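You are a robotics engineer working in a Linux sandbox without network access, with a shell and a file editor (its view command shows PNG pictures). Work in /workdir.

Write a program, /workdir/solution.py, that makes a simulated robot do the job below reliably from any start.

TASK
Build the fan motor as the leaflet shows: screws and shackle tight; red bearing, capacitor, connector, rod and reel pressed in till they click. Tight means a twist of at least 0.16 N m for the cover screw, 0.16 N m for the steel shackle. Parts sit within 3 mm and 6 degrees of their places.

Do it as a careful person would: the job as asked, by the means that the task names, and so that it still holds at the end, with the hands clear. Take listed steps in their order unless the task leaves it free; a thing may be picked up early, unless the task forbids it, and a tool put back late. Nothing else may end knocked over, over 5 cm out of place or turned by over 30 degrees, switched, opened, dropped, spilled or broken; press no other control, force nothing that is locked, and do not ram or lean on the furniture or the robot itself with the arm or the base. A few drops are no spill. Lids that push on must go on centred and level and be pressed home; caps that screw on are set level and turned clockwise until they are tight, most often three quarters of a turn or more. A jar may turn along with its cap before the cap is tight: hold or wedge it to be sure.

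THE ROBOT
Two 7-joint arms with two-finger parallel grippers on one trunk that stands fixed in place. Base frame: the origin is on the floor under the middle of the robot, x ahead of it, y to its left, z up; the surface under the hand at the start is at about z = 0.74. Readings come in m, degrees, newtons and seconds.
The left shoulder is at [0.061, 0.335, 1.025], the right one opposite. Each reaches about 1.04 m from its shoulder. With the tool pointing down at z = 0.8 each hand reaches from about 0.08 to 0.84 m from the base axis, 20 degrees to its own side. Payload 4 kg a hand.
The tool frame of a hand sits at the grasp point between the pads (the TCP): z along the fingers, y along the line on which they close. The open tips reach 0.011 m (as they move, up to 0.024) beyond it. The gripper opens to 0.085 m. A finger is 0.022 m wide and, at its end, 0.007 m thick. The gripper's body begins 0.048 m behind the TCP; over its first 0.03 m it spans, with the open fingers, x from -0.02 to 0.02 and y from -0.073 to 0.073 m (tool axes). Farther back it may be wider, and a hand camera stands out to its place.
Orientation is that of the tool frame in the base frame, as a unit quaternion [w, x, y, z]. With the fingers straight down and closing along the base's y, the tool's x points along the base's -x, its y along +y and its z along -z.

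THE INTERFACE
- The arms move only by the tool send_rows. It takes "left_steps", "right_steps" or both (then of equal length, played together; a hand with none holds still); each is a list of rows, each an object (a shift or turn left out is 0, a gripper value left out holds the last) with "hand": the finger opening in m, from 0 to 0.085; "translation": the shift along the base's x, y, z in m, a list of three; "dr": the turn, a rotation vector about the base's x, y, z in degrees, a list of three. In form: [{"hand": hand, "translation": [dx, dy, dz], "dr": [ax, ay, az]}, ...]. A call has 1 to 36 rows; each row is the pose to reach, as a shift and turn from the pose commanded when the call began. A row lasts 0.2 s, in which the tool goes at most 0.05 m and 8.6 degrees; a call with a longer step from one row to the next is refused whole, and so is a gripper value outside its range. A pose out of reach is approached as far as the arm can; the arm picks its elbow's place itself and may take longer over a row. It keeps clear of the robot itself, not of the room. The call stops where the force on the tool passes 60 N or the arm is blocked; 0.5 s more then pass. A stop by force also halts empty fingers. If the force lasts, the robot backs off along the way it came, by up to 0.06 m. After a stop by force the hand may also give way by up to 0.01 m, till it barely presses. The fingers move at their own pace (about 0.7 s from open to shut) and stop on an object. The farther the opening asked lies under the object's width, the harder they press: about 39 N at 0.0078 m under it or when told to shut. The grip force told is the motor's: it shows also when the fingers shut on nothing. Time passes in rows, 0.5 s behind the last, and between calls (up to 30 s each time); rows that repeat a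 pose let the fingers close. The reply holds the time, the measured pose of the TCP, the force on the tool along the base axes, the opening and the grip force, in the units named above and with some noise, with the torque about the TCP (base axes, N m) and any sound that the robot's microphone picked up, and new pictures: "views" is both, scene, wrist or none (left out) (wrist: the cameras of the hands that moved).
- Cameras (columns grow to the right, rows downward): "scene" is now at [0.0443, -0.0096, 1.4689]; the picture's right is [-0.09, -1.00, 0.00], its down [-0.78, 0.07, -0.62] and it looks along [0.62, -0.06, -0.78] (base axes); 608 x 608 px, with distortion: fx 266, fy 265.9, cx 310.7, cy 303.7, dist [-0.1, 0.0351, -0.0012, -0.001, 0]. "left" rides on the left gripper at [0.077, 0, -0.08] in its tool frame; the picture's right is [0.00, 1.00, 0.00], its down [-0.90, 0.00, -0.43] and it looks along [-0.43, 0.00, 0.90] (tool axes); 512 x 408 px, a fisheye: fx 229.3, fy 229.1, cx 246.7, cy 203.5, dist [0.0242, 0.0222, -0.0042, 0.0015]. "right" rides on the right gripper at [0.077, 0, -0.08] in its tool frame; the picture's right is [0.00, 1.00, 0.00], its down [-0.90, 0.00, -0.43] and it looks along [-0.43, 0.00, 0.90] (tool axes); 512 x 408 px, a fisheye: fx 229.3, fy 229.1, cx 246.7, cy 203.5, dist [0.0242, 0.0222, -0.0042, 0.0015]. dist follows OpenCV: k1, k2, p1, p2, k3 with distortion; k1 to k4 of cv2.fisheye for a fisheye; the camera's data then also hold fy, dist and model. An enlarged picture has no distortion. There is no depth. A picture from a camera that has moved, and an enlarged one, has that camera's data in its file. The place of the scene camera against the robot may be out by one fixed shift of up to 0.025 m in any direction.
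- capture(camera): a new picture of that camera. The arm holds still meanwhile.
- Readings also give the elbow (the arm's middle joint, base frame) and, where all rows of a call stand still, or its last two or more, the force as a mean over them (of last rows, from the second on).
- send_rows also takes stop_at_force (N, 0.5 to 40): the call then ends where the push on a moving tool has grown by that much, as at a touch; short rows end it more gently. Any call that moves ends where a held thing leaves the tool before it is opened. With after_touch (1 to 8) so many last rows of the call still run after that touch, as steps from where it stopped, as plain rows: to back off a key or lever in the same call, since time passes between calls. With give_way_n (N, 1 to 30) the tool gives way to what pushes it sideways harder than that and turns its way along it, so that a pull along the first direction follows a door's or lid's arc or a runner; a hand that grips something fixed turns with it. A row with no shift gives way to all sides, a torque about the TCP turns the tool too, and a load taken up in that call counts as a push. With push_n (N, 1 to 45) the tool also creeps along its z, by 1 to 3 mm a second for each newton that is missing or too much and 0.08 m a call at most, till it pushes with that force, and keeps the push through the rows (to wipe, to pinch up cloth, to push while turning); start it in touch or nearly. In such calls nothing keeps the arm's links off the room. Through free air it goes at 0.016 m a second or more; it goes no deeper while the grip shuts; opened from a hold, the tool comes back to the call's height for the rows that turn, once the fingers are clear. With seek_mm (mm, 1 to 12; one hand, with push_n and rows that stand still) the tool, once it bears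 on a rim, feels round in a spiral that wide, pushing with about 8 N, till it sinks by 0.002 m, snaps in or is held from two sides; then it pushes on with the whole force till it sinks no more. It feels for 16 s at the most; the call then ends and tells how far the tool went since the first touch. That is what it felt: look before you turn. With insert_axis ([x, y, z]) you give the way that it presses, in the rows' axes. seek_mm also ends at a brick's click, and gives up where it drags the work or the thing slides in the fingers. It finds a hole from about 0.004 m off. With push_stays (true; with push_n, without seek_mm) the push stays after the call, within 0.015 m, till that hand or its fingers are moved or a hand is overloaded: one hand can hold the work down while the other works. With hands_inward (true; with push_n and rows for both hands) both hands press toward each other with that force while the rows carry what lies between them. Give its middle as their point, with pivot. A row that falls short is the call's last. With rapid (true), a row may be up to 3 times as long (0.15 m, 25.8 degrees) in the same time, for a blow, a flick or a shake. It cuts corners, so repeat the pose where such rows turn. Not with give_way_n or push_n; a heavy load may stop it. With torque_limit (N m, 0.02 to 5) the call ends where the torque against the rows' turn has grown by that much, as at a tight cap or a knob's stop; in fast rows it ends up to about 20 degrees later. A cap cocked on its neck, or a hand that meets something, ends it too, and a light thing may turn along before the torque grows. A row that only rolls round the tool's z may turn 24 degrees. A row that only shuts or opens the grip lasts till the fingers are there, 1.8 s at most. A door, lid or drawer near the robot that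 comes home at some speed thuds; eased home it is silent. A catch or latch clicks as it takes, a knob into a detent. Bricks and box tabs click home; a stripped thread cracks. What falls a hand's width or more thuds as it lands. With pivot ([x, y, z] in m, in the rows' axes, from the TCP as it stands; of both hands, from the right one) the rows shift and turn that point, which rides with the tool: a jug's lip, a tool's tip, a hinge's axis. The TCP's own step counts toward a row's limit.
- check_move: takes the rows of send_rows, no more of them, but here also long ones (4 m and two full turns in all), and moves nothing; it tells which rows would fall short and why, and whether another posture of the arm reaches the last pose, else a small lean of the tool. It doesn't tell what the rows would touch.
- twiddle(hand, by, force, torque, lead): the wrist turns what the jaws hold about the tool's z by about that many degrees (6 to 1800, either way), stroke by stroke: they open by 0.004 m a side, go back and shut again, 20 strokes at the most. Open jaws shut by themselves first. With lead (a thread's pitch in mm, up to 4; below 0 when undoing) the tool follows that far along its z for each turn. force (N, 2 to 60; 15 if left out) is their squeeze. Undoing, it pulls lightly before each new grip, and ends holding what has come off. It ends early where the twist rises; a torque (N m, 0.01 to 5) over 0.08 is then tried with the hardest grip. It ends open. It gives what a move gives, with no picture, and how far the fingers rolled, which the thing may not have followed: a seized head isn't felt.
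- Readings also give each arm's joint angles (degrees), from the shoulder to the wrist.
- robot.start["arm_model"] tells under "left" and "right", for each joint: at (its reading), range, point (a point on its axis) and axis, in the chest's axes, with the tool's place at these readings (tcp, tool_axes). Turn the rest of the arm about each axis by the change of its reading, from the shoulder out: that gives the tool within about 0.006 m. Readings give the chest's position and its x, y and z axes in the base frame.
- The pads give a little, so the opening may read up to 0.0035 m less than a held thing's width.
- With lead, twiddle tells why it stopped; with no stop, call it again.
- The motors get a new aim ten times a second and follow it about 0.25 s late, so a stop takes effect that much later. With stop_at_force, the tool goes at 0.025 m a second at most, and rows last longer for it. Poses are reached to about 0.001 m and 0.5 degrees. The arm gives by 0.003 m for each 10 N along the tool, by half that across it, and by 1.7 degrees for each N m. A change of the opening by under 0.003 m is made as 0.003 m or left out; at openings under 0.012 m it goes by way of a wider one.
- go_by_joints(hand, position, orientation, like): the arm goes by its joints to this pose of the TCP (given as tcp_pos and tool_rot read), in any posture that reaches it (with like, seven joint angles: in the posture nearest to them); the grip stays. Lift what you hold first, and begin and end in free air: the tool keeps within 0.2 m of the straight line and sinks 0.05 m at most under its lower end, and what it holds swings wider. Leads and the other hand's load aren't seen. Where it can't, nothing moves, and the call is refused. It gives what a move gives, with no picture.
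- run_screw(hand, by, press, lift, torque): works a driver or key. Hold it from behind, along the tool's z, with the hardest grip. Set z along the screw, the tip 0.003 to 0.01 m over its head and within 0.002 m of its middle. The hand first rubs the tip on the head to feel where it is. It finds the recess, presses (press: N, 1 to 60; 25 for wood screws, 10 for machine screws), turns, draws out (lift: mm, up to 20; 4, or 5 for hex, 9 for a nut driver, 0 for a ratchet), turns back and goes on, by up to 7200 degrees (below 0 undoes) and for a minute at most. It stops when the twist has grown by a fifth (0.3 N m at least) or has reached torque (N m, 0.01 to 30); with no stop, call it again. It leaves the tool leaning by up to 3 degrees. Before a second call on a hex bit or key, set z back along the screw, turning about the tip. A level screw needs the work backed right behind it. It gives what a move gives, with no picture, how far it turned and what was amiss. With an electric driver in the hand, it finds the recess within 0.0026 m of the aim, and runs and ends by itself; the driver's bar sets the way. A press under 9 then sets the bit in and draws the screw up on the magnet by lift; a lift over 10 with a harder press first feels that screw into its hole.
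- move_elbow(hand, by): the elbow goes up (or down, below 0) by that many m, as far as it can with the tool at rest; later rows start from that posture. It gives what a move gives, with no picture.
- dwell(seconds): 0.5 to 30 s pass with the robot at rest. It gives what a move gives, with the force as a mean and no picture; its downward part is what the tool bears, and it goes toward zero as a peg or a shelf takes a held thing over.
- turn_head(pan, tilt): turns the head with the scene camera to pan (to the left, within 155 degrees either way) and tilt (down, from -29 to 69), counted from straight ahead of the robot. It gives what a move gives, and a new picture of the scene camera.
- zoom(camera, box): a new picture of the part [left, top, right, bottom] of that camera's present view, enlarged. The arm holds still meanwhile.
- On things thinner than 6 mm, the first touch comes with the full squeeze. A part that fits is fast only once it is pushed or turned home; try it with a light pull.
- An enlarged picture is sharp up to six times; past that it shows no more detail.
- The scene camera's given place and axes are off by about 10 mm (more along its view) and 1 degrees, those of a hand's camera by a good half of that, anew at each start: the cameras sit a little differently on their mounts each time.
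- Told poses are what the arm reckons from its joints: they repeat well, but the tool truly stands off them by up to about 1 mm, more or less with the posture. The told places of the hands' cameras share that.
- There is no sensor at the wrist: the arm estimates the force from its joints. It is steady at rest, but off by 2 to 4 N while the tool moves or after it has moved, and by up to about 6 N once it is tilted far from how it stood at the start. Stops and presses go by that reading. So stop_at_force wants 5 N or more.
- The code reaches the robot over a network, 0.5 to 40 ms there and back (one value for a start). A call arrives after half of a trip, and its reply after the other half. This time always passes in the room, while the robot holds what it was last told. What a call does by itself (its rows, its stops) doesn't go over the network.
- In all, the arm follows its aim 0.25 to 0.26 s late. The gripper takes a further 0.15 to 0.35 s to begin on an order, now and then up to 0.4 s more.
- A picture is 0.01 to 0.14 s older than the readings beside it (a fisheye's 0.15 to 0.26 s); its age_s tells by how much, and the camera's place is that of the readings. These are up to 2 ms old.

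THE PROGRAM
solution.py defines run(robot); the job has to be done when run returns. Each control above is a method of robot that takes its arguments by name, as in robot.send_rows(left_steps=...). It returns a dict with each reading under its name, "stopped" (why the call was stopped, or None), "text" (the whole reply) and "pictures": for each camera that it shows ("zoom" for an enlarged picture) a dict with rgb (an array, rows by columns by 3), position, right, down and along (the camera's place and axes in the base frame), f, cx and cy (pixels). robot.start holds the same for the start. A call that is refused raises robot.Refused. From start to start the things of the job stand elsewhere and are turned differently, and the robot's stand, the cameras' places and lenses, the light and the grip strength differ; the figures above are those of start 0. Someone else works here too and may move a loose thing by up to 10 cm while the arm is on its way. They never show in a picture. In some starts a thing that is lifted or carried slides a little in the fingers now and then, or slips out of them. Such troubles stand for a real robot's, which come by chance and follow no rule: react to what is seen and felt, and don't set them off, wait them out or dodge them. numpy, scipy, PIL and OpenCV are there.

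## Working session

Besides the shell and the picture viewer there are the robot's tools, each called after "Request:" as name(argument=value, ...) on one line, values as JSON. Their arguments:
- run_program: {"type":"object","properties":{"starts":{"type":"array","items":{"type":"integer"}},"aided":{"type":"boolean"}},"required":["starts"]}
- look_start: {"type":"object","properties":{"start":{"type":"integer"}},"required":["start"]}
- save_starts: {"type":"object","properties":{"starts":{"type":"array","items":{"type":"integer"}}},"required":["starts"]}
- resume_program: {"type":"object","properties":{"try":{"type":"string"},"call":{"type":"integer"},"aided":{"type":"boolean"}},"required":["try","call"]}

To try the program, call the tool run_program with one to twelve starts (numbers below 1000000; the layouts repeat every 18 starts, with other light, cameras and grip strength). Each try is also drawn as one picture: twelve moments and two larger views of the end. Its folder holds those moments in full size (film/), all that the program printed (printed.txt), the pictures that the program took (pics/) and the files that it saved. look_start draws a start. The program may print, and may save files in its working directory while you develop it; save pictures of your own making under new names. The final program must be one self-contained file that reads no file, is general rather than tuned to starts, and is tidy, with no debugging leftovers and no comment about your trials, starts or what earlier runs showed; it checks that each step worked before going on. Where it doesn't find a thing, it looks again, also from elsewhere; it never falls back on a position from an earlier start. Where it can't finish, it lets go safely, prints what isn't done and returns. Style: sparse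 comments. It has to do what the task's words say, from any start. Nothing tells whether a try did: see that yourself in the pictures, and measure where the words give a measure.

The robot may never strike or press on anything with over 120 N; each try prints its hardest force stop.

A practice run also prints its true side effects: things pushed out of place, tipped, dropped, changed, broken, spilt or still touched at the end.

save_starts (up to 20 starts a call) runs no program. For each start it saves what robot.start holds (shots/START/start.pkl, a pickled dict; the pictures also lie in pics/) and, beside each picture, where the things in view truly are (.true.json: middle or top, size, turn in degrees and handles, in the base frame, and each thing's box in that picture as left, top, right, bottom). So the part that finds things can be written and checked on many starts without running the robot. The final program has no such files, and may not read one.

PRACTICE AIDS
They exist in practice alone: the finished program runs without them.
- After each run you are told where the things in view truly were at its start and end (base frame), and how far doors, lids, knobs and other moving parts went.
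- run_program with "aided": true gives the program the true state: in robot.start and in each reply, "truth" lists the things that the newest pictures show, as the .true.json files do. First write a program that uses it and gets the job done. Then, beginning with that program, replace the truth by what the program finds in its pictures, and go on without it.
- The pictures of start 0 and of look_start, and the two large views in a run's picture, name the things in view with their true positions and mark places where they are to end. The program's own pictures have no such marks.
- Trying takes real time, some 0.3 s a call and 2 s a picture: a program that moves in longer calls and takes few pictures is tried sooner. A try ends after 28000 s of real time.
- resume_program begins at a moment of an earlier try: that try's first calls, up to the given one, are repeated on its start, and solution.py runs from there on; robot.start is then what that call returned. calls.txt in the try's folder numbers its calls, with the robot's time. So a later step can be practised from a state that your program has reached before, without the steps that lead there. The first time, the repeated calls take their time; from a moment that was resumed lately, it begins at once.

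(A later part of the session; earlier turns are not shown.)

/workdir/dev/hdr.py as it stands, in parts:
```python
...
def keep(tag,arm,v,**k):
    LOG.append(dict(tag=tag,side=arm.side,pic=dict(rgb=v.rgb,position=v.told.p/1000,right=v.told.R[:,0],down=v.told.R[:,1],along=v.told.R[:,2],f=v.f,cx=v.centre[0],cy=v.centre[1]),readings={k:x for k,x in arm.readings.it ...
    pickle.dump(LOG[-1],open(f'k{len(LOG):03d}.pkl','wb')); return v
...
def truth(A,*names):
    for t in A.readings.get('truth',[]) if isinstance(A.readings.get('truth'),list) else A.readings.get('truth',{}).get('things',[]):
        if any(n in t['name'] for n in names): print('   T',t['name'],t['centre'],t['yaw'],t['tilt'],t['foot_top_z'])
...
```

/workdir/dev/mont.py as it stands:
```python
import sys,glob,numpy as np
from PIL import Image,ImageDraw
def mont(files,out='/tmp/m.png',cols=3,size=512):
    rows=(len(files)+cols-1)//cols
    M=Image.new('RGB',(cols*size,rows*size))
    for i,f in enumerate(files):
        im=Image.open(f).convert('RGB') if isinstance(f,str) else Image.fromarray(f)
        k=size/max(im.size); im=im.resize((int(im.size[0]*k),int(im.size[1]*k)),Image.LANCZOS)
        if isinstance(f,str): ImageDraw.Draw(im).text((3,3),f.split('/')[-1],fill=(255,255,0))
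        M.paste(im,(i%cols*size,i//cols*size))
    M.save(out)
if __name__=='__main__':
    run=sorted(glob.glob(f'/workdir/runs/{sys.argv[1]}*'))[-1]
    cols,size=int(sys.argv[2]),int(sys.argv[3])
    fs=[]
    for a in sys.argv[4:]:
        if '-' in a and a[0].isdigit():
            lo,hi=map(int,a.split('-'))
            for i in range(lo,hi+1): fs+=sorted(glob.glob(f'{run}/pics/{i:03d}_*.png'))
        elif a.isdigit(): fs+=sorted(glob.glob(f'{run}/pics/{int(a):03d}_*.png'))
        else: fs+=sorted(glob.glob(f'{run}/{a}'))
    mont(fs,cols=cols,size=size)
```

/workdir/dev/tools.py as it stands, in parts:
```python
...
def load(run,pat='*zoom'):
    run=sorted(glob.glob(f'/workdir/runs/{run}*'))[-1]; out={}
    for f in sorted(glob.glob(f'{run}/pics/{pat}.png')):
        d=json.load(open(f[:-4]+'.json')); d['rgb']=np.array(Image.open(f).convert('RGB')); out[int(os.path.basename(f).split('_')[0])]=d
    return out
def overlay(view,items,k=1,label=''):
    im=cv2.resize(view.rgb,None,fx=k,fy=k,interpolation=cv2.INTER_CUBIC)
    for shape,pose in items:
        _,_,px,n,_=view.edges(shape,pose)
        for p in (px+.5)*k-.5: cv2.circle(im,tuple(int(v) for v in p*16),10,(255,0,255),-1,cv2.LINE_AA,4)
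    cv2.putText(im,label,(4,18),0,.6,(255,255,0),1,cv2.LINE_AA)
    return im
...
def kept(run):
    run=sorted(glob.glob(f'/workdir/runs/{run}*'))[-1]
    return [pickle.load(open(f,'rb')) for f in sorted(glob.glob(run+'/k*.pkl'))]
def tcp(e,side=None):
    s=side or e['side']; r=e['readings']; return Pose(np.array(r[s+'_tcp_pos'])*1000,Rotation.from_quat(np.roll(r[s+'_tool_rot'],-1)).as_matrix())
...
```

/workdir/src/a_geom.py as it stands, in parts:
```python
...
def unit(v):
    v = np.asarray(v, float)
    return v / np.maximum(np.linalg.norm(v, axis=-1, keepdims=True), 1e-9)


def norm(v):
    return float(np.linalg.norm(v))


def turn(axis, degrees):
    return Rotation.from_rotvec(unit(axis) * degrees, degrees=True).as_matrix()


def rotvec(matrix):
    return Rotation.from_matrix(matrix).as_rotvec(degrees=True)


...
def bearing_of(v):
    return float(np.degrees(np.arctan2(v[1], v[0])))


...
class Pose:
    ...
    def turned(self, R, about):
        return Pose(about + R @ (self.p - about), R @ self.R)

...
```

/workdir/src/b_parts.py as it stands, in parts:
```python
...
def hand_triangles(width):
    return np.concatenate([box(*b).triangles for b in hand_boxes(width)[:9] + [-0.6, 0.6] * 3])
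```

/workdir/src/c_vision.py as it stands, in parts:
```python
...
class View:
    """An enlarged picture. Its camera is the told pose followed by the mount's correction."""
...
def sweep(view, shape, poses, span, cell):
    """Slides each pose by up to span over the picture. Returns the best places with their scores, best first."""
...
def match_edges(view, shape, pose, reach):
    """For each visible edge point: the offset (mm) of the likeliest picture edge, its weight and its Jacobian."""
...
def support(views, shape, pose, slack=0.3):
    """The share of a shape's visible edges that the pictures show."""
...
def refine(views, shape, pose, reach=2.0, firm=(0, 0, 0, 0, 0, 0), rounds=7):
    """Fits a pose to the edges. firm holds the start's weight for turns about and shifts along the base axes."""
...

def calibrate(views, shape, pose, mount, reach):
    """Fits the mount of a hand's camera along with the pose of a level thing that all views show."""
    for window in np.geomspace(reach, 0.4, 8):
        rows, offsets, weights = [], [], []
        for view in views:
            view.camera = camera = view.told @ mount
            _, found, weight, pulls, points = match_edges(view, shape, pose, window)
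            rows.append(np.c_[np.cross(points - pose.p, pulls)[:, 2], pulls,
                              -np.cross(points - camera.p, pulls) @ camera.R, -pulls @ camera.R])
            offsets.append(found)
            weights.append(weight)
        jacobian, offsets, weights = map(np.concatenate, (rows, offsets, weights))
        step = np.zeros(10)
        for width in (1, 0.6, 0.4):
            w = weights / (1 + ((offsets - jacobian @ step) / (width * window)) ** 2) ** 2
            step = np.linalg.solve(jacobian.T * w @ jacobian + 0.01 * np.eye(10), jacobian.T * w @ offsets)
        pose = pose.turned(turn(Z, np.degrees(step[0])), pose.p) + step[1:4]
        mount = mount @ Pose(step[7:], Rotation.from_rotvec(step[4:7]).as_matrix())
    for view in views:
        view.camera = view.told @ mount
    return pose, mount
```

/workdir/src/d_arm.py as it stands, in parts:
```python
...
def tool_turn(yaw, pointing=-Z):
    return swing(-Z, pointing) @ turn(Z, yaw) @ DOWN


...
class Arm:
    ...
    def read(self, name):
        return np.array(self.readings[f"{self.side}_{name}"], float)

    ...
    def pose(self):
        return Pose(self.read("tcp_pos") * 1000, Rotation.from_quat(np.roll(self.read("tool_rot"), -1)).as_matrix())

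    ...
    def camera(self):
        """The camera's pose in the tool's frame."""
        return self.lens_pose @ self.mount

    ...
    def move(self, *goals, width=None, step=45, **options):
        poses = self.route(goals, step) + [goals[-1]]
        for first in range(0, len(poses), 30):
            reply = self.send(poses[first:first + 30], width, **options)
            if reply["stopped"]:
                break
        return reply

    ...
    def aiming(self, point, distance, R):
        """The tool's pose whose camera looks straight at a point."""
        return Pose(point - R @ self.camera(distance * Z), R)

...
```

View /tmp/m.png

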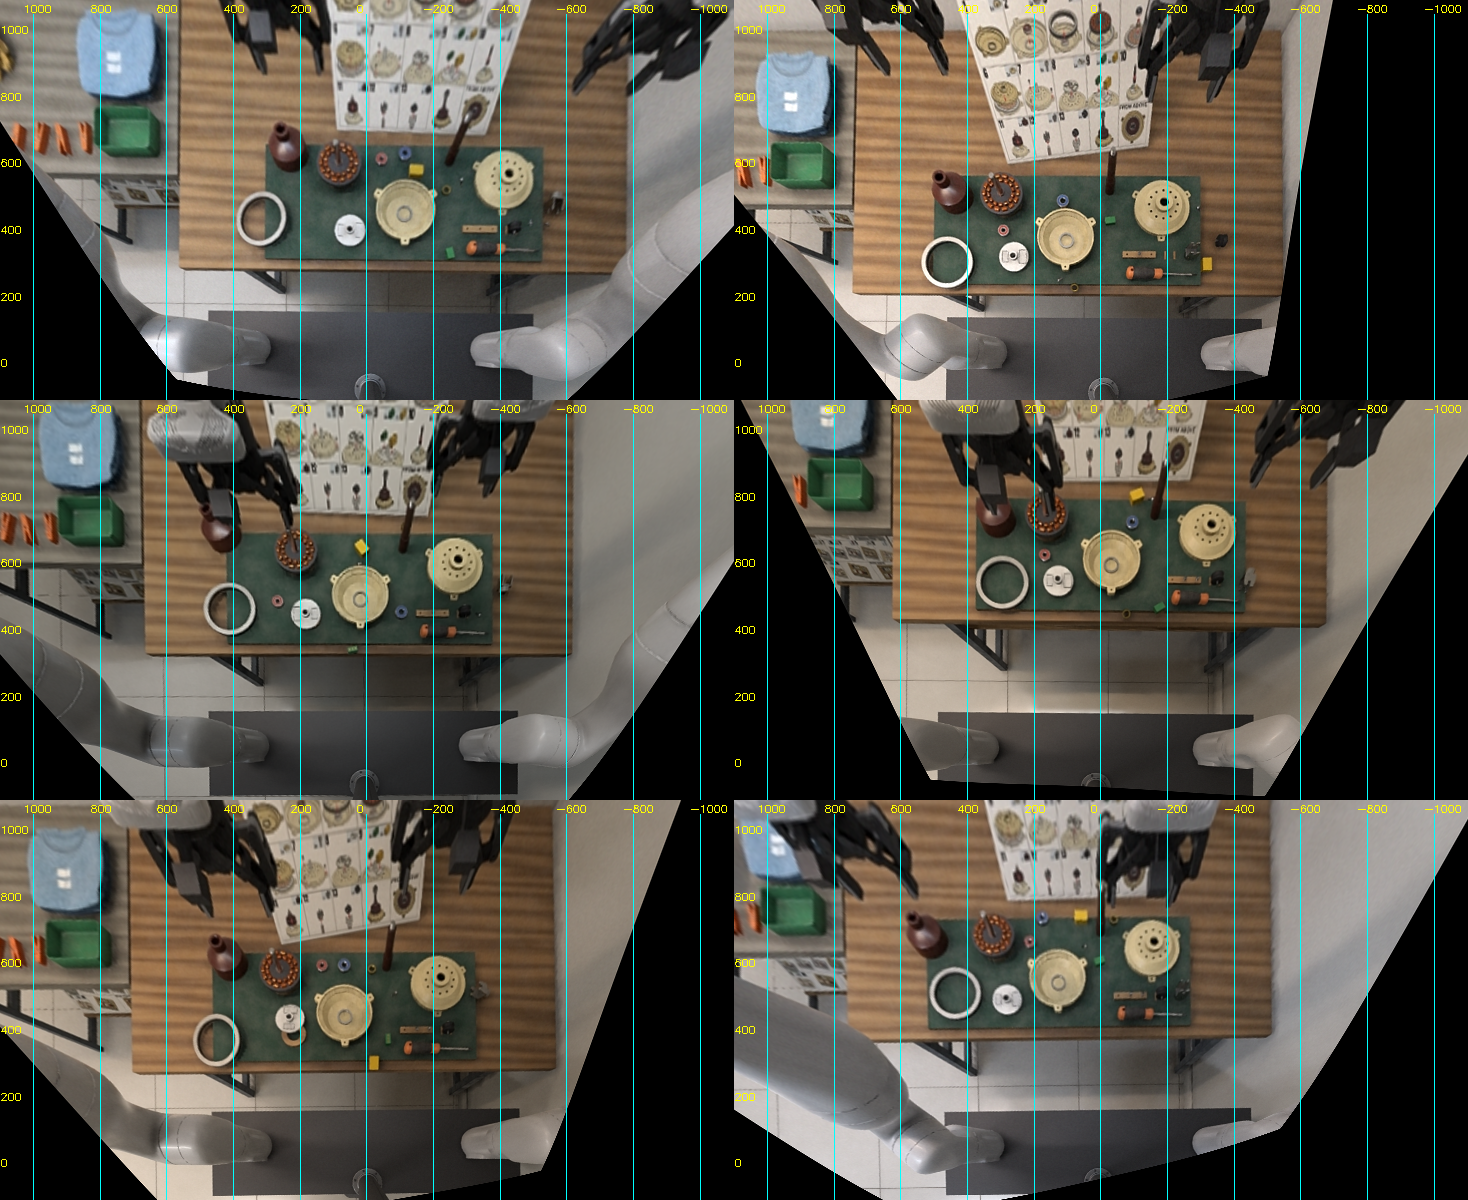

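```bash
cd /workdir; cat > solution.py <<'E'
exec(open('/workdir/dev/hdr.py').read())
def find_board(picture):
    view=View(picture)
    grid=np.mgrid[100:1000:4,-800:800:4].transpose(1,2,0)
    local=view.camera.inv()(np.dstack([grid,np.full(grid.shape[:2],750)]))
    K=np.array([[picture['f'],0,picture['cx']],[0,picture['fy'],picture['cy']],[0,0,1]])
    px=cv2.projectPoints(local.reshape(-1,1,3),np.zeros(3),np.zeros(3),K,np.array(picture['dist']))[0].reshape(grid.shape).astype(np.float32)
    top=np.log(cv2.remap(view.rgb,px,None,cv2.INTER_LINEAR).astype(np.float32)+10)
    green=np.clip((top[...,1]-top[...,0])*4,0,1)*np.clip((top[...,1]-top[...,2])*8+.5,0,1)
    score=2*cv2.boxFilter(green,-1,(195,80),normalize=False,borderType=0)-cv2.boxFilter(green,-1,(215,100),normalize=False,borderType=0)
    return grid[np.unravel_index(score.argmax(),score.shape)]
def run(robot):
    t0=time.time()
    rd=dict(robot.start); L,R=Arm(robot,'left',rd),Arm(robot,'right',rd)
    park=lambda A:Pose((380,440*SIDES[A.side],1080),tool_turn(180+40*SIDES[A.side]))
    for A in (L,R): A.move(Pose(np.r_[A.pose.p[:2],1080],A.pose.R),park(A))
    pic=robot.capture(camera='scene')['pictures']['scene']; pickle.dump(pic,open('scene.pkl','wb'))
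    B=find_board(pic); S=SHAPES['base']; base=Pose((B[0]-34.5,B[1],752)); first=True
    for A in (L,R):
        home=bearing_of(base.p-A.shoulder)+180; views=[]
        def shot(rad): 
            views.append(keep('cal',A,A.view(base(S.middle),rad,A.pose(hand_triangles(A.width)))))
        for roll,z,lean in ((0,1040,0),(-120,1000,25),(-120,860,0),(0,860,0),(120,860,0),(120,1000,25)):
            Rm=tool_turn(home+roll); Rm=Rm@turn(Y,lean)
            g=A.aiming(base(S.middle),z-700,Rm) if lean else Pose(np.r_[base.p[:2],z],Rm)
            A.move(g,g,width=85); shot(170 if z==1040 else 105)
            if len(views)==1:
                f=sweep(views[0],S,[Pose(base.p,turn(Z,a)) for a in range(-60,60,6)],70 if first else 20,2); p=refine(views,S,f[0][1],3,(1e4,1e4,0,0,0,1e4)); base=p
        tc=time.time(); base,A.mount=calibrate(views,S,base,A.mount,7); base,A.mount=calibrate(views,S,base,A.mount,1.5)
        print(A.side,B,base.p,round(base.yaw,2),A.mount.p,rotvec(A.mount.R),'sup %.2f'%support(views,S,base),'t %.1f sim %.1f'%(time.time()-t0,rd['t']))
        first=False; s=SIDES[A.side]; board=base@Pose((34.5,0,0))
        for y in (100,350):
            eye=board((-20,y*s,400)); Rm=tool_turn(180)
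            g=Pose(eye-Rm@A.camera.p,Rm); A.move(Pose(np.r_[A.pose.p[:2],g.p[2]],A.pose.R),g,g)
            bl=A.pose(hand_triangles(A.width))
            keep('wide',A,A.view(board((10,y*s,10)),250,bl))
            for x in (-105,105):
                for dy in (-55,70) if y==350 else (-45,85,):
                    keep('tile',A,A.view(board((x,(y+dy)*s,0)),105,bl))
        A.move(park(A))
        pickle.dump(dict(base=(base.p,base.R),mount=(A.mount.p,A.mount.R)),open(A.side+'.pkl','wb'))
    print('t %.1f sim %.1f'%(time.time()-t0,rd['t']))
E
```

```text
(no output)
```

Request:
run_program(starts=[0,1])

```text
start 0: the program ran to its end; ended at 71 s after 54 calls; force stops 0; side effects: none; picture: runs/025_start0/film.png
truly, at the start (base frame, m): rotor ring middle [0.413, 0.305, 0.758], turned 176.0 degrees; copper stator middle [0.554, 0.09, 0.802], turned -90.0 degrees; brass spacer middle [0.501, -0.206, 0.756], turned -141.0 degrees; blue bearing middle [0.6, -0.09, 0.757], turned 28.0 degrees; top motor cover middle [0.522, -0.365, 0.769], turned -90.0 degrees; white bracket middle [0.384, 0.06, 0.763], turned -90.0 degrees; brown canopy middle [0.6, 0.229, 0.791], turned 13.0 degrees; red bearing middle [0.584, -0.025, 0.757], turned -90.0 degrees; cover screw middle [0.525, -0.249, 0.755], turned -123.0 degrees; cover screw middle [0.416, -0.443, 0.755], turned -64.0 degrees; cover screw middle [0.416, -0.5, 0.743], turned 8.0 degrees; yellow capacitor middle [0.55, -0.121, 0.76], turned 25.0 degrees; green connector middle [0.325, -0.217, 0.758], turned 89.0 degrees; short down rod middle [0.584, -0.215, 0.821], turned -90.0 degrees; steel shackle middle [0.47, -0.511, 0.755], turned 175.0 degrees; rubber reel middle [0.394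, -0.39, 0.769], turned -90.0 degrees
truly, at the end (base frame, m): rotor ring middle [0.413, 0.305, 0.758], turned 176.0 degrees; copper stator middle [0.554, 0.09, 0.802], turned -90.0 degrees; brass spacer middle [0.501, -0.206, 0.756], turned -141.0 degrees; blue bearing middle [0.6, -0.09, 0.757], turned 28.0 degrees; top motor cover middle [0.522, -0.365, 0.769], turned -90.0 degrees; white bracket middle [0.384, 0.06, 0.763], turned -90.0 degrees; brown canopy middle [0.6, 0.229, 0.791], turned 13.0 degrees; red bearing middle [0.584, -0.025, 0.757], turned -90.0 degrees; cover screw middle [0.525, -0.249, 0.755], turned -123.0 degrees; cover screw middle [0.416, -0.443, 0.755], turned -64.0 degrees; cover screw middle [0.416, -0.5, 0.743], turned 8.0 degrees; yellow capacitor middle [0.55, -0.121, 0.76], turned 25.0 degrees; green connector middle [0.325, -0.217, 0.758], turned 89.0 degrees; short down rod middle [0.584, -0.215, 0.821], turned -90.0 degrees; steel shackle middle [0.47, -0.511, 0.755], turned 175.0 degrees; rubber reel middle [0.394, -0.39, 0.769], turned -90.0 degrees
left [ 484 -124] [438.09 -89.23 752.03] -4.9 [ 0.15 -0.28 -3.3 ] [-0.03  0.58  0.96] sup 0.24 t 29.6 sim 33.1
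right [ 484 -124] [436.49 -92.27 750.15] -1.93 [ 0.35  1.49 -4.41] [-0.33 -0.66  1.69] sup 0.23 t 58.9 sim 59.6
t 72.1 sim 70.8

start 1: the program ran to its end; ended at 77 s after 55 calls; force stops 0; side effects: none; picture: runs/025_start1/film.png
truly, at the start (base frame, m): rotor ring middle [0.317, 0.451, 0.759], turned 123.0 degrees; copper stator middle [0.504, 0.29, 0.802], turned -90.0 degrees; brass spacer middle [0.251, 0.086, 0.75], turned 5.0 degrees; blue bearing middle [0.498, 0.121, 0.757], turned 4.0 degrees; top motor cover middle [0.472, -0.165, 0.769], turned -90.0 degrees; white bracket middle [0.334, 0.26, 0.763], turned -90.0 degrees; brown canopy middle [0.514, 0.435, 0.791], turned -90.0 degrees; red bearing middle [0.412, 0.292, 0.757], turned 178.0 degrees; cover screw middle [0.272, 0.128, 0.755], turned -105.0 degrees; cover screw middle [0.344, -0.1, 0.76], turned -90.0 degrees; cover screw middle [0.479, -0.274, 0.755], turned -88.0 degrees; yellow capacitor middle [0.319, -0.298, 0.748], turned 91.0 degrees; green connector middle [0.441, -0.016, 0.758], turned -179.0 degrees; short down rod middle [0.534, -0.015, 0.821], turned -90.0 degrees; steel shackle middle [0.344, -0.245, 0.777], turned -90.0 degrees; rubber reel middle [0.386, -0.338, 0.757], turned -2.0 degrees
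truly, at the end (base frame, m): rotor ring middle [0.317, 0.451, 0.759], turned 123.0 degrees; copper stator middle [0.504, 0.29, 0.802], turned -90.0 degrees; brass spacer middle [0.251, 0.086, 0.75], turned 5.0 degrees; blue bearing middle [0.498, 0.121, 0.757], turned 4.0 degrees; top motor cover middle [0.472, -0.165, 0.769], turned -90.0 degrees; white bracket middle [0.334, 0.26, 0.763], turned -90.0 degrees; brown canopy middle [0.514, 0.435, 0.791], turned -90.0 degrees; red bearing middle [0.412, 0.292, 0.757], turned 178.0 degrees; cover screw middle [0.272, 0.128, 0.755], turned -105.0 degrees; cover screw middle [0.344, -0.1, 0.76], turned -90.0 degrees; cover screw middle [0.479, -0.274, 0.755], turned -88.0 degrees; yellow capacitor middle [0.319, -0.298, 0.748], turned 91.0 degrees; green connector middle [0.441, -0.016, 0.758], turned -179.0 degrees; short down rod middle [0.534, -0.015, 0.821], turned -90.0 degrees; steel shackle middle [0.344, -0.245, 0.777], turned -90.0 degrees; rubber reel middle [0.386, -0.338, 0.757], turned -2.0 degrees
left [408 100] [388.25 116.99 755.52] -0.46 [-4.23 -0.78  1.  ] [-0.09  0.77  0.6 ] sup 0.25 t 31.8 sim 35.2
right [408 100] [386.64 104.72 750.19] -1.39 [-1.88 -6.66 11.03] [-0.88 -0.18  1.04] sup 0.15 t 62.9 sim 65.2
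t 78.0 sim 77.4
```

```bash
cd /workdir; ls runs | tail -3
```

```text
024_start3
025_start0
025_start1
```

```bash
cd /workdir; cat > /tmp/t2.py <<'E'
import sys; sys.path.insert(0,'dev')
from tools import *
K=kept('025_start0'); S=SHAPES['base']
def mk(e,m=Pose()):
    w=e['readings'][e['side']+'_gripper_width']*1000
    return View(e['pic'],m,tcp(e)(hand_triangles(w)))
V=[mk(e) for e in K if e['tag']=='cal' and e['side']=='left']
b=Pose((434.5,-90,752))
mont([overlay(v,[(S,b)]) for v in V],cols=3)
for v in V:
    f=sweep(v,S,[Pose(b.p,turn(Z,a)) for a in range(-60,60,6)],20,2); print([(round(s,2),q.p,round(q.yaw)) for s,q in f[:2]])
E
python /tmp/t2.py
```

```text
[(np.float64(0.41), array([441.92, -86.46, 752.  ]), 0), (np.float64(0.39), array([441.92, -86.46, 752.  ]), 6)]
[(np.float64(0.47), array([435.9 , -97.88, 752.  ]), 0), (np.float64(0.46), array([435.9 , -97.88, 752.  ]), -18)]
[(np.float64(0.38), array([435.9 , -97.88, 752.  ]), 24), (np.float64(0.37), array([435.9 , -97.88, 752.  ]), 54)]
[(np.float64(0.39), array([440.5 , -87.78, 752.  ]), 0), (np.float64(0.37), array([440.5 , -87.78, 752.  ]), 12)]
[(np.float64(0.38), array([428.85, -87.97, 752.  ]), 0), (np.float64(0.35), array([430.74, -88.65, 752.  ]), 6)]
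[(np.float64(0.47), array([428.85, -87.98, 752.  ]), 0), (np.float64(0.45), array([428.85, -87.98, 752.  ]), -48)]
```

View /tmp/m.png

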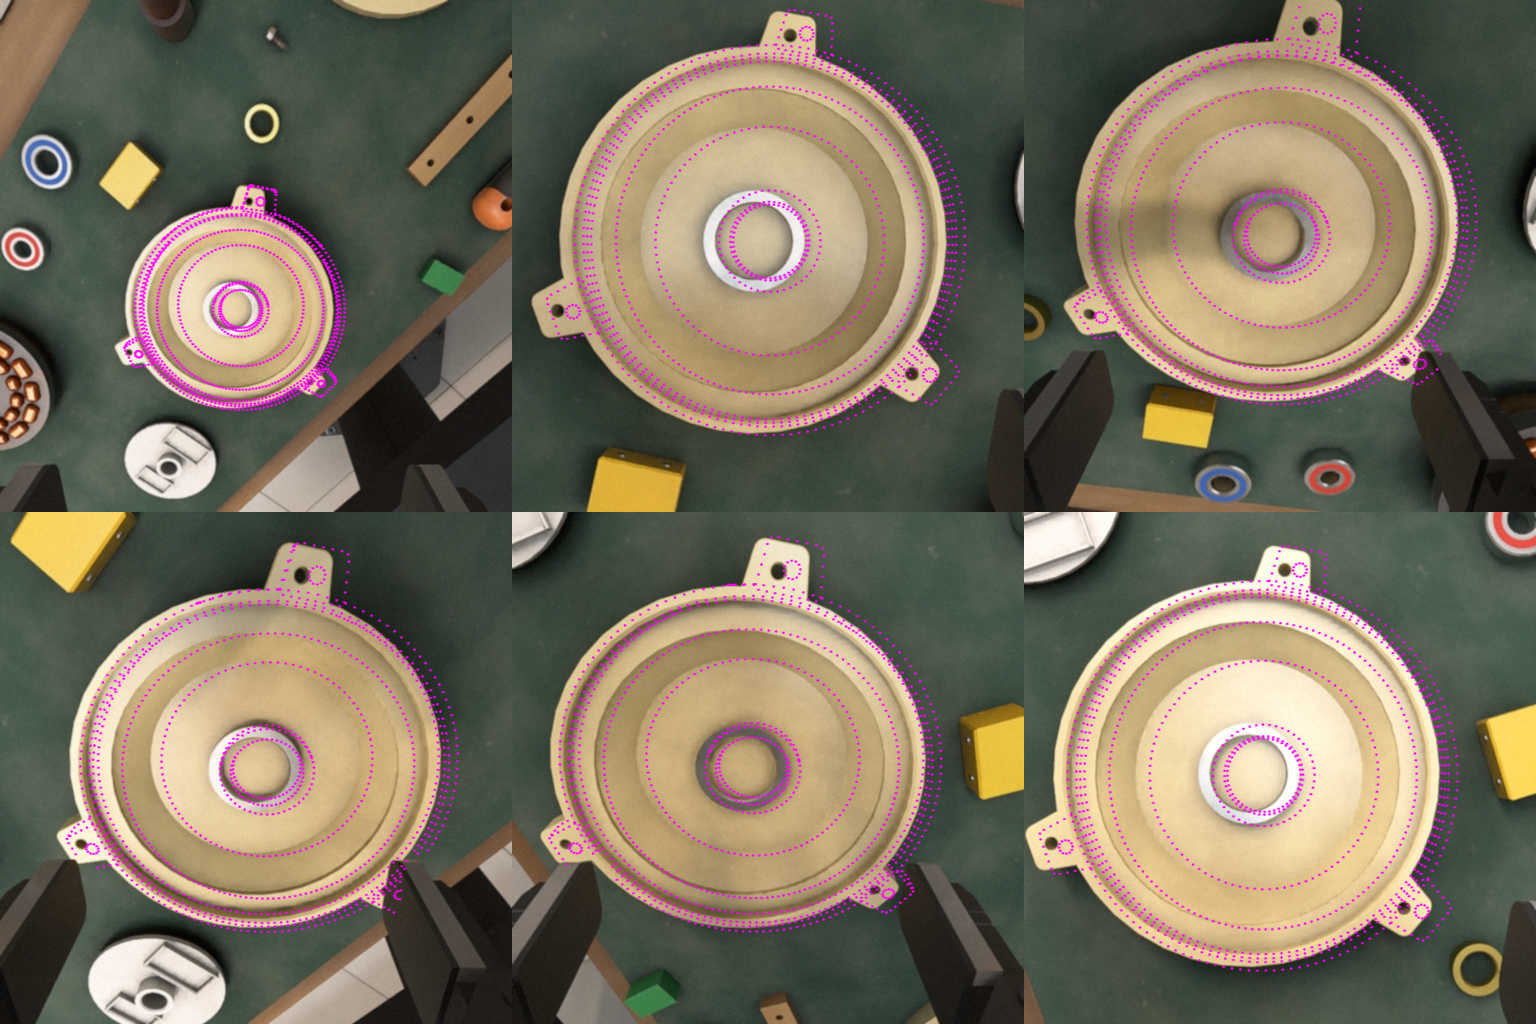

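```bash
cd /workdir; python - <<'E'
import re
s=open('src/c_vision.py').read()
i=s.index('def calibrate')
s=s[:i]+'''def calibrate(views, shape, pose):
    """Fits the mount of a hand's camera along with the pose of a level thing that all views show."""
    mount = Pose()
    for window in (20, 8, 3, 2, 1.5, 1, 0.7, 0.5, 0.4, 0.4):
        if window == 2:
            pose = max((pose.turned(turn(Z, a), pose.p) for a in range(-12, 13, 2)),
                       key=lambda q: support(views[:3], shape, q, 1.0))
        rows, offsets, weights = [], [], []
        for view in views:
            _, found, weight, pulls, points = match_edges(view, shape, pose, window)
            if window > 5:
                found = pulls @ (sweep(view, shape, [pose], window, window / 10)[0][1].p - pose.p)
            rows.append(np.c_[np.cross(points - pose.p, pulls)[:, 2], pulls,
                              -np.cross(points - view.camera.p, pulls) @ view.camera.R, -pulls @ view.camera.R])
            offsets.append(found)
            weights.append(weight)
        jacobian, offsets, weights = map(np.concatenate, (rows, offsets, weights))
        damping = np.diag([3e3, 0.1, 0.1, 1, 3e3, 3e3, 3e3, 0.1, 0.1, 1]) * window ** 2
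        damping[[0, 6], [0, 6]] *= 1e4 if window > 5 else 1
        step = np.zeros(10)
        for width in (1, 0.6, 0.4):
            w = weights / (1 + ((offsets - jacobian @ step) / (width * window)) ** 2) ** 2
            step = np.linalg.solve(jacobian.T * w @ jacobian + damping, jacobian.T * w @ offsets)
        pose = pose.turned(turn(Z, np.degrees(step[0])), pose.p) + step[1:4]
        mount = mount @ Pose(step[7:], Rotation.from_rotvec(step[4:7]).as_matrix())
        for view in views:
            view.camera = view.told @ mount
    return pose, mount
'''
open('src/c_vision.py','w').write(s)
E
cat >> dev/tools.py <<'E'
def mk(e,m=Pose()):
    w=e['readings'][e['side']+'_gripper_width']*1000
    return View(e['pic'],m,tcp(e)(hand_triangles(w)))
E
cat > /tmp/t2.py <<'E'
import sys; sys.path.insert(0,'dev')
from tools import *
S=SHAPES['base']
for run,b in (('025_start0',(434.5,-90,752)),('025_start1',(384.5,110,752))):
  K=kept(run)
  for sd in ('left','right'):
    V=[mk(e) for e in K if e['tag']=='cal' and e['side']==sd]
    t=time.time()
    p=sweep(V[0],S,[Pose(np.add(b,(20,20,-2)))],70,2)[0][1]
    p,m=calibrate(V,S,p); print(sd,p.p-b,round(p.yaw,2),m.p,rotvec(m.R),[round(support([v],S,p),2) for v in V],round(time.time()-t,1))
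    print('   ',[ (refine([v],S,p,1,(1e4,1e4,0,0,0,0)).p-p.p).round(1).tolist() for v in V])
E
python /tmp/t2.py
```

```text
left [ 0.35 -0.19 -0.41] -0.41 [ 3.18  1.02 -2.64] [0.04 0.7  0.29] [np.float64(0.49), np.float64(0.43), np.float64(0.49), np.float64(0.51), np.float64(0.56), np.float64(0.53)] 2.0
    [[0.1, -0.1, 0.3], [0.3, 0.3, 0.5], [-0.0, -0.1, 0.1], [-0.1, -0.2, 0.2], [-0.0, -0.0, -0.1], [-0.0, 0.1, -0.1]]
right [-1.63 -2.79 -2.14] -0.68 [-3.82  3.01 -2.14] [-0.34  0.14  0.11] [np.float64(0.35), np.float64(0.28), np.float64(0.24), np.float64(0.21), np.float64(0.23), np.float64(0.2)] 2.1
    [[0.0, 0.1, -1.0], [-0.1, 0.1, 0.3], [-0.2, 0.3, -0.5], [-0.3, -0.2, 0.1], [0.1, 0.0, -0.2], [-0.1, 0.1, 0.6]]
left [-0.89 -0.39 -0.04] 0.15 [ 3.51 -2.44  3.86] [0.02 1.06 0.02] [np.float64(0.57), np.float64(0.6), np.float64(0.55), np.float64(0.58), np.float64(0.58), np.float64(0.56)] 2.1
    [[0.0, 0.1, -0.2], [-0.1, 0.1, -0.1], [0.2, -0.2, 0.1], [0.0, 0.0, 0.1], [0.3, 0.2, 0.1], [-0.2, -0.1, 0.0]]
right [ 0.02  1.7  -0.03] 0.01 [ -1.39 -26.06  -1.06] [-4.06 -1.16 -0.21] [np.float64(0.24), np.float64(0.13), np.float64(0.13), np.float64(0.11), np.float64(0.12), np.float64(0.17)] 2.4
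    [[0.2, -0.2, 1.9], [0.1, -0.1, 0.6], [0.5, -0.9, 1.1], [-0.1, -0.0, -0.2], [-0.4, -0.3, 0.0], [-0.2, 0.0, -0.3]]
```

```bash
cd /workdir; cat > /tmp/t2.py <<'E'
import sys; sys.path.insert(0,'dev')
from tools import *
S=SHAPES['base']; o=[]
for run,b in (('025_start0',(434.5,-90,752)),('025_start1',(384.5,110,752))):
  K=kept(run)
  V=[mk(e) for e in K if e['tag']=='cal' and e['side']=='right']
  for v in V:
    f=sweep(v,S,[Pose(b)],20,2); print(f[0][0].round(2),f[0][1].p-b); o.append(overlay(v,[(S,f[0][1])]))
mont(o,cols=4,size=384)
E
python /tmp/t2.py
```

```text
0.36 [ 5.51 -1.15  0.  ]
0.43 [-3.67 -6.2   0.  ]
0.34 [-3.33 -8.83  0.  ]
0.27 [7.65 0.18 0.  ]
0.31 [-4.8   4.61  0.  ]
0.42 [-4.46  4.48  0.  ]
0.31 [ 5.32 -6.33  0.  ]
0.36 [-7.11  1.19  0.  ]
0.24 [-1.84  4.09  0.  ]
0.21 [ 8.47 -8.8   0.  ]
0.22 [5.4  9.66 0.  ]
0.35 [4.61 5.55 0.  ]
```

View /tmp/m.png

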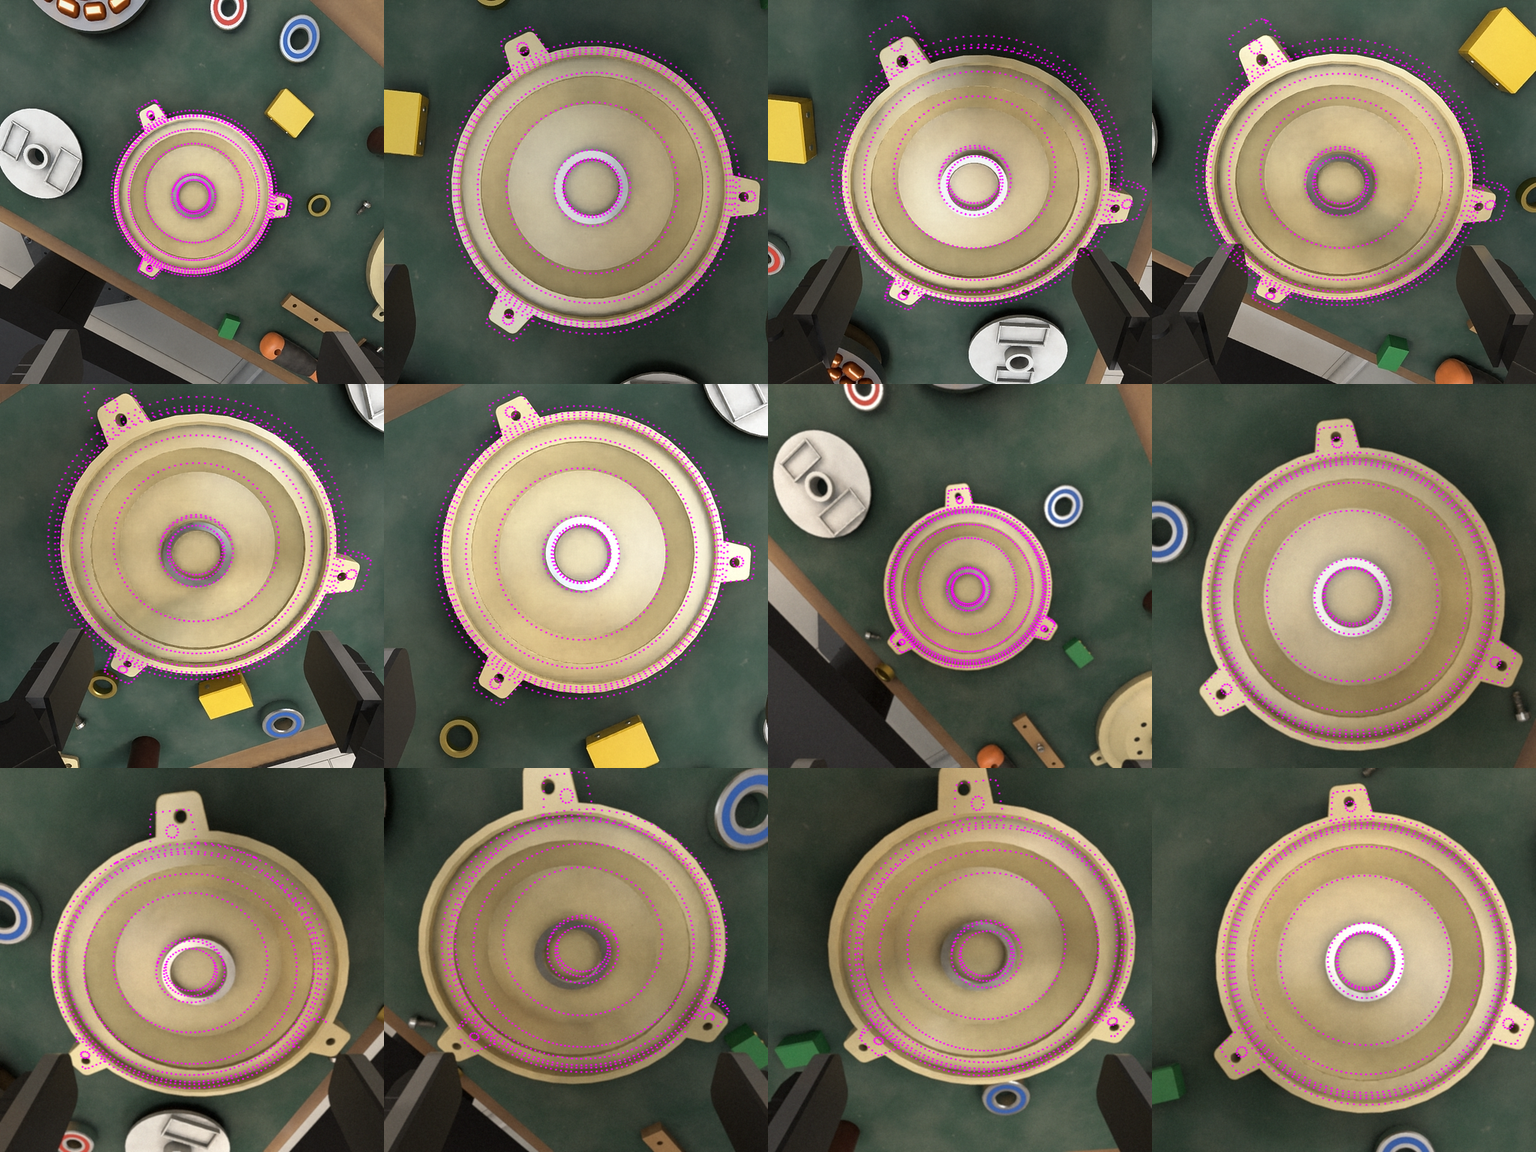

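```bash
cd /workdir; python - <<'E'
s=open('src/c_vision.py').read()
s=s.replace('''                found = pulls @ (sweep(view, shape, [pose], window, window / 10)[0][1].p - pose.p)
''','''                depths = [pose + unit(pose.p - view.camera.p) * d for d in np.linspace(-window, window, 11)]
                found = pulls @ (sweep(view, shape, depths, window, window / 12)[0][1].p - pose.p)
''').replace("for window in (20, 8, 3, 2,","for window in (24, 9, 3, 2,").replace('''        damping = np.diag([3e3, 0.1, 0.1, 1, 3e3, 3e3, 3e3, 0.1, 0.1, 1]) * window ** 2
        damping[[0, 6], [0, 6]] *= 1e4 if window > 5 else 1
''','''        damping = np.diag([1e8 if window > 2 else 1e3, 0.1, 0.1, 0.1, 1e3, 1e3, 1e8 if window > 2 else 1e3, 0.1, 0.1, 0.1])
''')
open('src/c_vision.py','w').write(s)
E
cat > /tmp/t2.py <<'E'
import sys; sys.path.insert(0,'dev')
from tools import *
S=SHAPES['base']
for run,b in (('025_start0',(434.5,-90,752)),('025_start1',(384.5,110,752))):
  K=kept(run)
  for sd in ('left','right'):
    V=[mk(e) for e in K if e['tag']=='cal' and e['side']==sd]
    t=time.time()
    p=sweep(V[0],S,[Pose(np.add(b,(20,20,-2)))],70,2)[0][1]
    p,m=calibrate(V,S,p); print(sd,p.p-b,round(p.yaw,2),m.p,rotvec(m.R),np.array([support([v],S,p) for v in V]),round(time.time()-t,1))
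    print('   ',[ (refine([v],S,p,1,(1e4,1e4,0,0,0,0)).p-p.p).round(1).tolist() for v in V])
E
python /tmp/t2.py
```

```text
left [ 0.35 -0.19 -0.41] -0.41 [ 3.18  1.02 -2.64] [0.04 0.7  0.29] [0.49 0.43 0.49 0.51 0.56 0.53] 2.9
    [[0.1, -0.1, 0.3], [0.3, 0.3, 0.5], [-0.0, -0.1, 0.1], [-0.1, -0.2, 0.2], [-0.0, -0.0, -0.1], [-0.0, 0.1, -0.1]]
right [-0.38 -0.23  0.94] -0.28 [ -3.38   4.96 -10.84] [-0.25  0.01 -0.2 ] [0.52 0.65 0.59 0.57 0.55 0.6 ] 3.0
    [[0.1, 0.0, 0.6], [-0.0, 0.0, -0.2], [-0.1, -0.1, -0.0], [0.1, 0.2, 0.2], [0.2, -0.1, -0.0], [-0.0, 0.0, -0.2]]
left [-0.9  -0.4  -0.03] 0.12 [ 3.62 -2.48  3.86] [0.01 1.04 0.04] [0.57 0.6  0.57 0.58 0.56 0.56] 2.2
    [[0.0, 0.1, -0.2], [-0.1, 0.1, -0.1], [0.1, -0.2, 0.1], [0.0, -0.0, 0.1], [0.3, 0.2, 0.1], [-0.2, -0.1, 0.0]]
right [ 0.26 -0.73 -0.5 ] 0.03 [-3.05 -5.45 12.39] [-0.13 -0.53  0.02] [0.43 0.56 0.53 0.48 0.49 0.53] 2.8
    [[0.2, 0.1, 0.8], [0.0, 0.0, 0.2], [0.0, -0.1, -0.1], [-0.1, -0.0, -0.0], [0.1, 0.1, -0.2], [-0.0, 0.0, 0.0]]
```

```bash
cd /workdir; python - <<'E'
s=open('solution.py').read()
s=s.replace('''            if len(views)==1:
                f=sweep(views[0],S,[Pose(base.p,turn(Z,a)) for a in range(-60,60,6)],70 if first else 20,2); p=refine(views,S,f[0][1],3,(1e4,1e4,0,0,0,1e4)); base=p
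        tc=time.time(); base,A.mount=calibrate(views,S,base,A.mount,7); base,A.mount=calibrate(views,S,base,A.mount,1.5)
        print(A.side,B,base.p,round(base.yaw,2),A.mount.p,rotvec(A.mount.R),'sup %.2f'%support(views,S,base),'t %.1f sim %.1f'%(time.time()-t0,rd['t']))
''','''            if len(views)==1 and first: base=sweep(views[0],S,[base],70,2)[0][1]
        base,A.mount=calibrate(views,S,base)
        print(base.p,'%.2f'%support(views,S,base))
''').replace('''            keep('wide',A''','''            if y==100: keep('leaf',A,A.view(board((230,y*s,0)),170,bl))
            keep('wide',A''').replace('''        A.move(park(A))
        pickle''','''        for t in sorted(ALL.values(),key=lambda t:-t['centre'][1]*s):
            c=np.array(t['centre'])*1000
            if (c[1]-board.p[1]>0)!=(s>0) or not any(n in t['name'] for n in ('spacer','bearing','screw ','capac','connector','shackle','reel','ring','canopy','bracket')) and t['name']!='cover screw': continue
            g=Pose((min(c[0]-40,board.p[0]+30),c[1],925),tool_turn(180)); A.move(g,g)
            keep('close',A,A.view(c,max(t['size'])*600+16,A.pose(hand_triangles(A.width))),true=t)
        A.move(A.aim+Z*100,park(A)); pickle.dump(list(ALL.values()),open('truth.pkl','wb'))
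        pickle''').replace("    print('t %.1f sim %.1f'%(time.time()-t0,rd['t']))\n","    print('%.0f %.0f'%(time.time()-t0,rd['t']))\n")
s=s.replace("def run(robot):","""ALL={}
_keep=keep
def keep(tag,A,v,**k):
    T=A.readings.get('truth',[]); T=T if isinstance(T,list) else T.get('things',[])
    for t in T:
        if not any(t['name']==u['name'] and norm(np.subtract(t['centre'],u['centre']))<.008 for u in ALL.values()): ALL[len(ALL)]=t
    return _keep(tag,A,v,**k)
def run(robot):""")
open('solution.py','w').write(s)
E
```

```text
(no output)
```

Request:
run_program(starts=[18,19], aided=true)

```text
start 18: the program ran to its end; ended at 101 s after 83 calls; force stops 0; side effects: none; picture: runs/026_start18/film.png
truly, at the start (base frame, m): rotor ring middle [0.413, 0.305, 0.758], turned 176.0 degrees; copper stator middle [0.554, 0.09, 0.802], turned -90.0 degrees; brass spacer middle [0.501, -0.206, 0.756], turned -141.0 degrees; blue bearing middle [0.6, -0.09, 0.757], turned 28.0 degrees; top motor cover middle [0.522, -0.365, 0.769], turned -90.0 degrees; white bracket middle [0.384, 0.06, 0.763], turned -90.0 degrees; brown canopy middle [0.6, 0.229, 0.791], turned 13.0 degrees; red bearing middle [0.584, -0.025, 0.757], turned -90.0 degrees; cover screw middle [0.416, -0.443, 0.755], turned -64.0 degrees; cover screw middle [0.417, -0.5, 0.743], turned 8.0 degrees; yellow capacitor middle [0.55, -0.121, 0.76], turned 25.0 degrees; green connector middle [0.325, -0.217, 0.758], turned 89.0 degrees; short down rod middle [0.584, -0.215, 0.821], turned -90.0 degrees; steel shackle middle [0.47, -0.511, 0.755], turned 175.0 degrees; rubber reel middle [0.394, -0.39, 0.769], turned -90.0 degrees; lower motor cover middle [0.427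, -0.09, 0.766], turned -90.0 degrees
truly, at the end (base frame, m): rotor ring middle [0.413, 0.305, 0.758], turned 176.0 degrees; copper stator middle [0.554, 0.09, 0.802], turned -90.0 degrees; brass spacer middle [0.501, -0.206, 0.756], turned -141.0 degrees; blue bearing middle [0.6, -0.09, 0.757], turned 28.0 degrees; top motor cover middle [0.522, -0.365, 0.769], turned -90.0 degrees; white bracket middle [0.384, 0.06, 0.763], turned -90.0 degrees; brown canopy middle [0.6, 0.229, 0.791], turned 13.0 degrees; red bearing middle [0.584, -0.025, 0.757], turned -90.0 degrees; cover screw middle [0.416, -0.443, 0.755], turned -64.0 degrees; cover screw middle [0.417, -0.5, 0.743], turned 8.0 degrees; yellow capacitor middle [0.55, -0.121, 0.76], turned 25.0 degrees; green connector middle [0.325, -0.217, 0.758], turned 89.0 degrees; short down rod middle [0.584, -0.215, 0.821], turned -90.0 degrees; steel shackle middle [0.47, -0.511, 0.755], turned 175.0 degrees; rubber reel middle [0.394, -0.39, 0.769], turned -90.0 degrees; cross screwdriver middle [0.337, -0.365, 0.767], turned -90.0 degrees
[434.43 -89.08 752.58] 0.54
[434.36 -89.24 753.06] 0.57
130 101

start 19: the program ran to its end; ended at 104 s after 82 calls; force stops 0; side effects: none; picture: runs/026_start19/film.png
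truly, at the start (base frame, m): rotor ring middle [0.317, 0.451, 0.759], turned 123.0 degrees; copper stator middle [0.504, 0.29, 0.802], turned -90.0 degrees; brass spacer middle [0.251, 0.086, 0.75], turned 5.0 degrees; blue bearing middle [0.498, 0.121, 0.757], turned 4.0 degrees; top motor cover middle [0.472, -0.165, 0.769], turned -90.0 degrees; white bracket middle [0.334, 0.26, 0.763], turned -90.0 degrees; brown canopy middle [0.514, 0.435, 0.791], turned -90.0 degrees; red bearing middle [0.412, 0.292, 0.757], turned 178.0 degrees; cover screw middle [0.272, 0.128, 0.755], turned -105.0 degrees; cover screw middle [0.344, -0.1, 0.76], turned -90.0 degrees; cover screw middle [0.479, -0.274, 0.755], turned -88.0 degrees; yellow capacitor middle [0.319, -0.298, 0.748], turned 91.0 degrees; green connector middle [0.441, -0.016, 0.758], turned -179.0 degrees; short down rod middle [0.534, -0.015, 0.821], turned -90.0 degrees; steel shackle middle [0.344, -0.245, 0.777], turned -90.0 degrees; rubber reel middle [0.386, -0.338, 0.757], turned -2.0 degrees
truly, at the end (base frame, m): rotor ring middle [0.317, 0.451, 0.759], turned 123.0 degrees; copper stator middle [0.504, 0.29, 0.802], turned -90.0 degrees; brass spacer middle [0.251, 0.086, 0.75], turned 5.0 degrees; blue bearing middle [0.498, 0.121, 0.757], turned 4.0 degrees; top motor cover middle [0.472, -0.165, 0.769], turned -90.0 degrees; white bracket middle [0.334, 0.26, 0.763], turned -90.0 degrees; brown canopy middle [0.514, 0.435, 0.791], turned -90.0 degrees; red bearing middle [0.412, 0.292, 0.757], turned 178.0 degrees; cover screw middle [0.272, 0.128, 0.755], turned -105.0 degrees; cover screw middle [0.344, -0.1, 0.76], turned -90.0 degrees; cover screw middle [0.479, -0.274, 0.755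], turned -88.0 degrees; yellow capacitor middle [0.319, -0.298, 0.748], turned 91.0 degrees; green connector middle [0.441, -0.016, 0.758], turned -179.0 degrees; short down rod middle [0.534, -0.015, 0.821], turned -90.0 degrees; steel shackle middle [0.344, -0.245, 0.777], turned -90.0 degrees; rubber reel middle [0.386, -0.338, 0.757], turned -2.0 degrees
[383.51 110.31 752.74] 0.47
[383.26 109.88 753.36] 0.53
130 104
```

```bash
cd /workdir; python - <<'E'
import sys; sys.path.insert(0,'dev')
from tools import *
K=kept('026_start18'); print(len(K),len(pickle.load(open(glob.glob('runs/026_start18/truth.pkl')[0],'rb'))))
mont([e['pic']['rgb'] for e in K if e['tag']!='cal'][:35],cols=7,size=256)
E
du -sh runs/026*; df -h . | tail -1
```

```text
47 18
58M	runs/026_start18
58M	runs/026_start19
/dev/vda        252G  2.1G   80G   3% /
```

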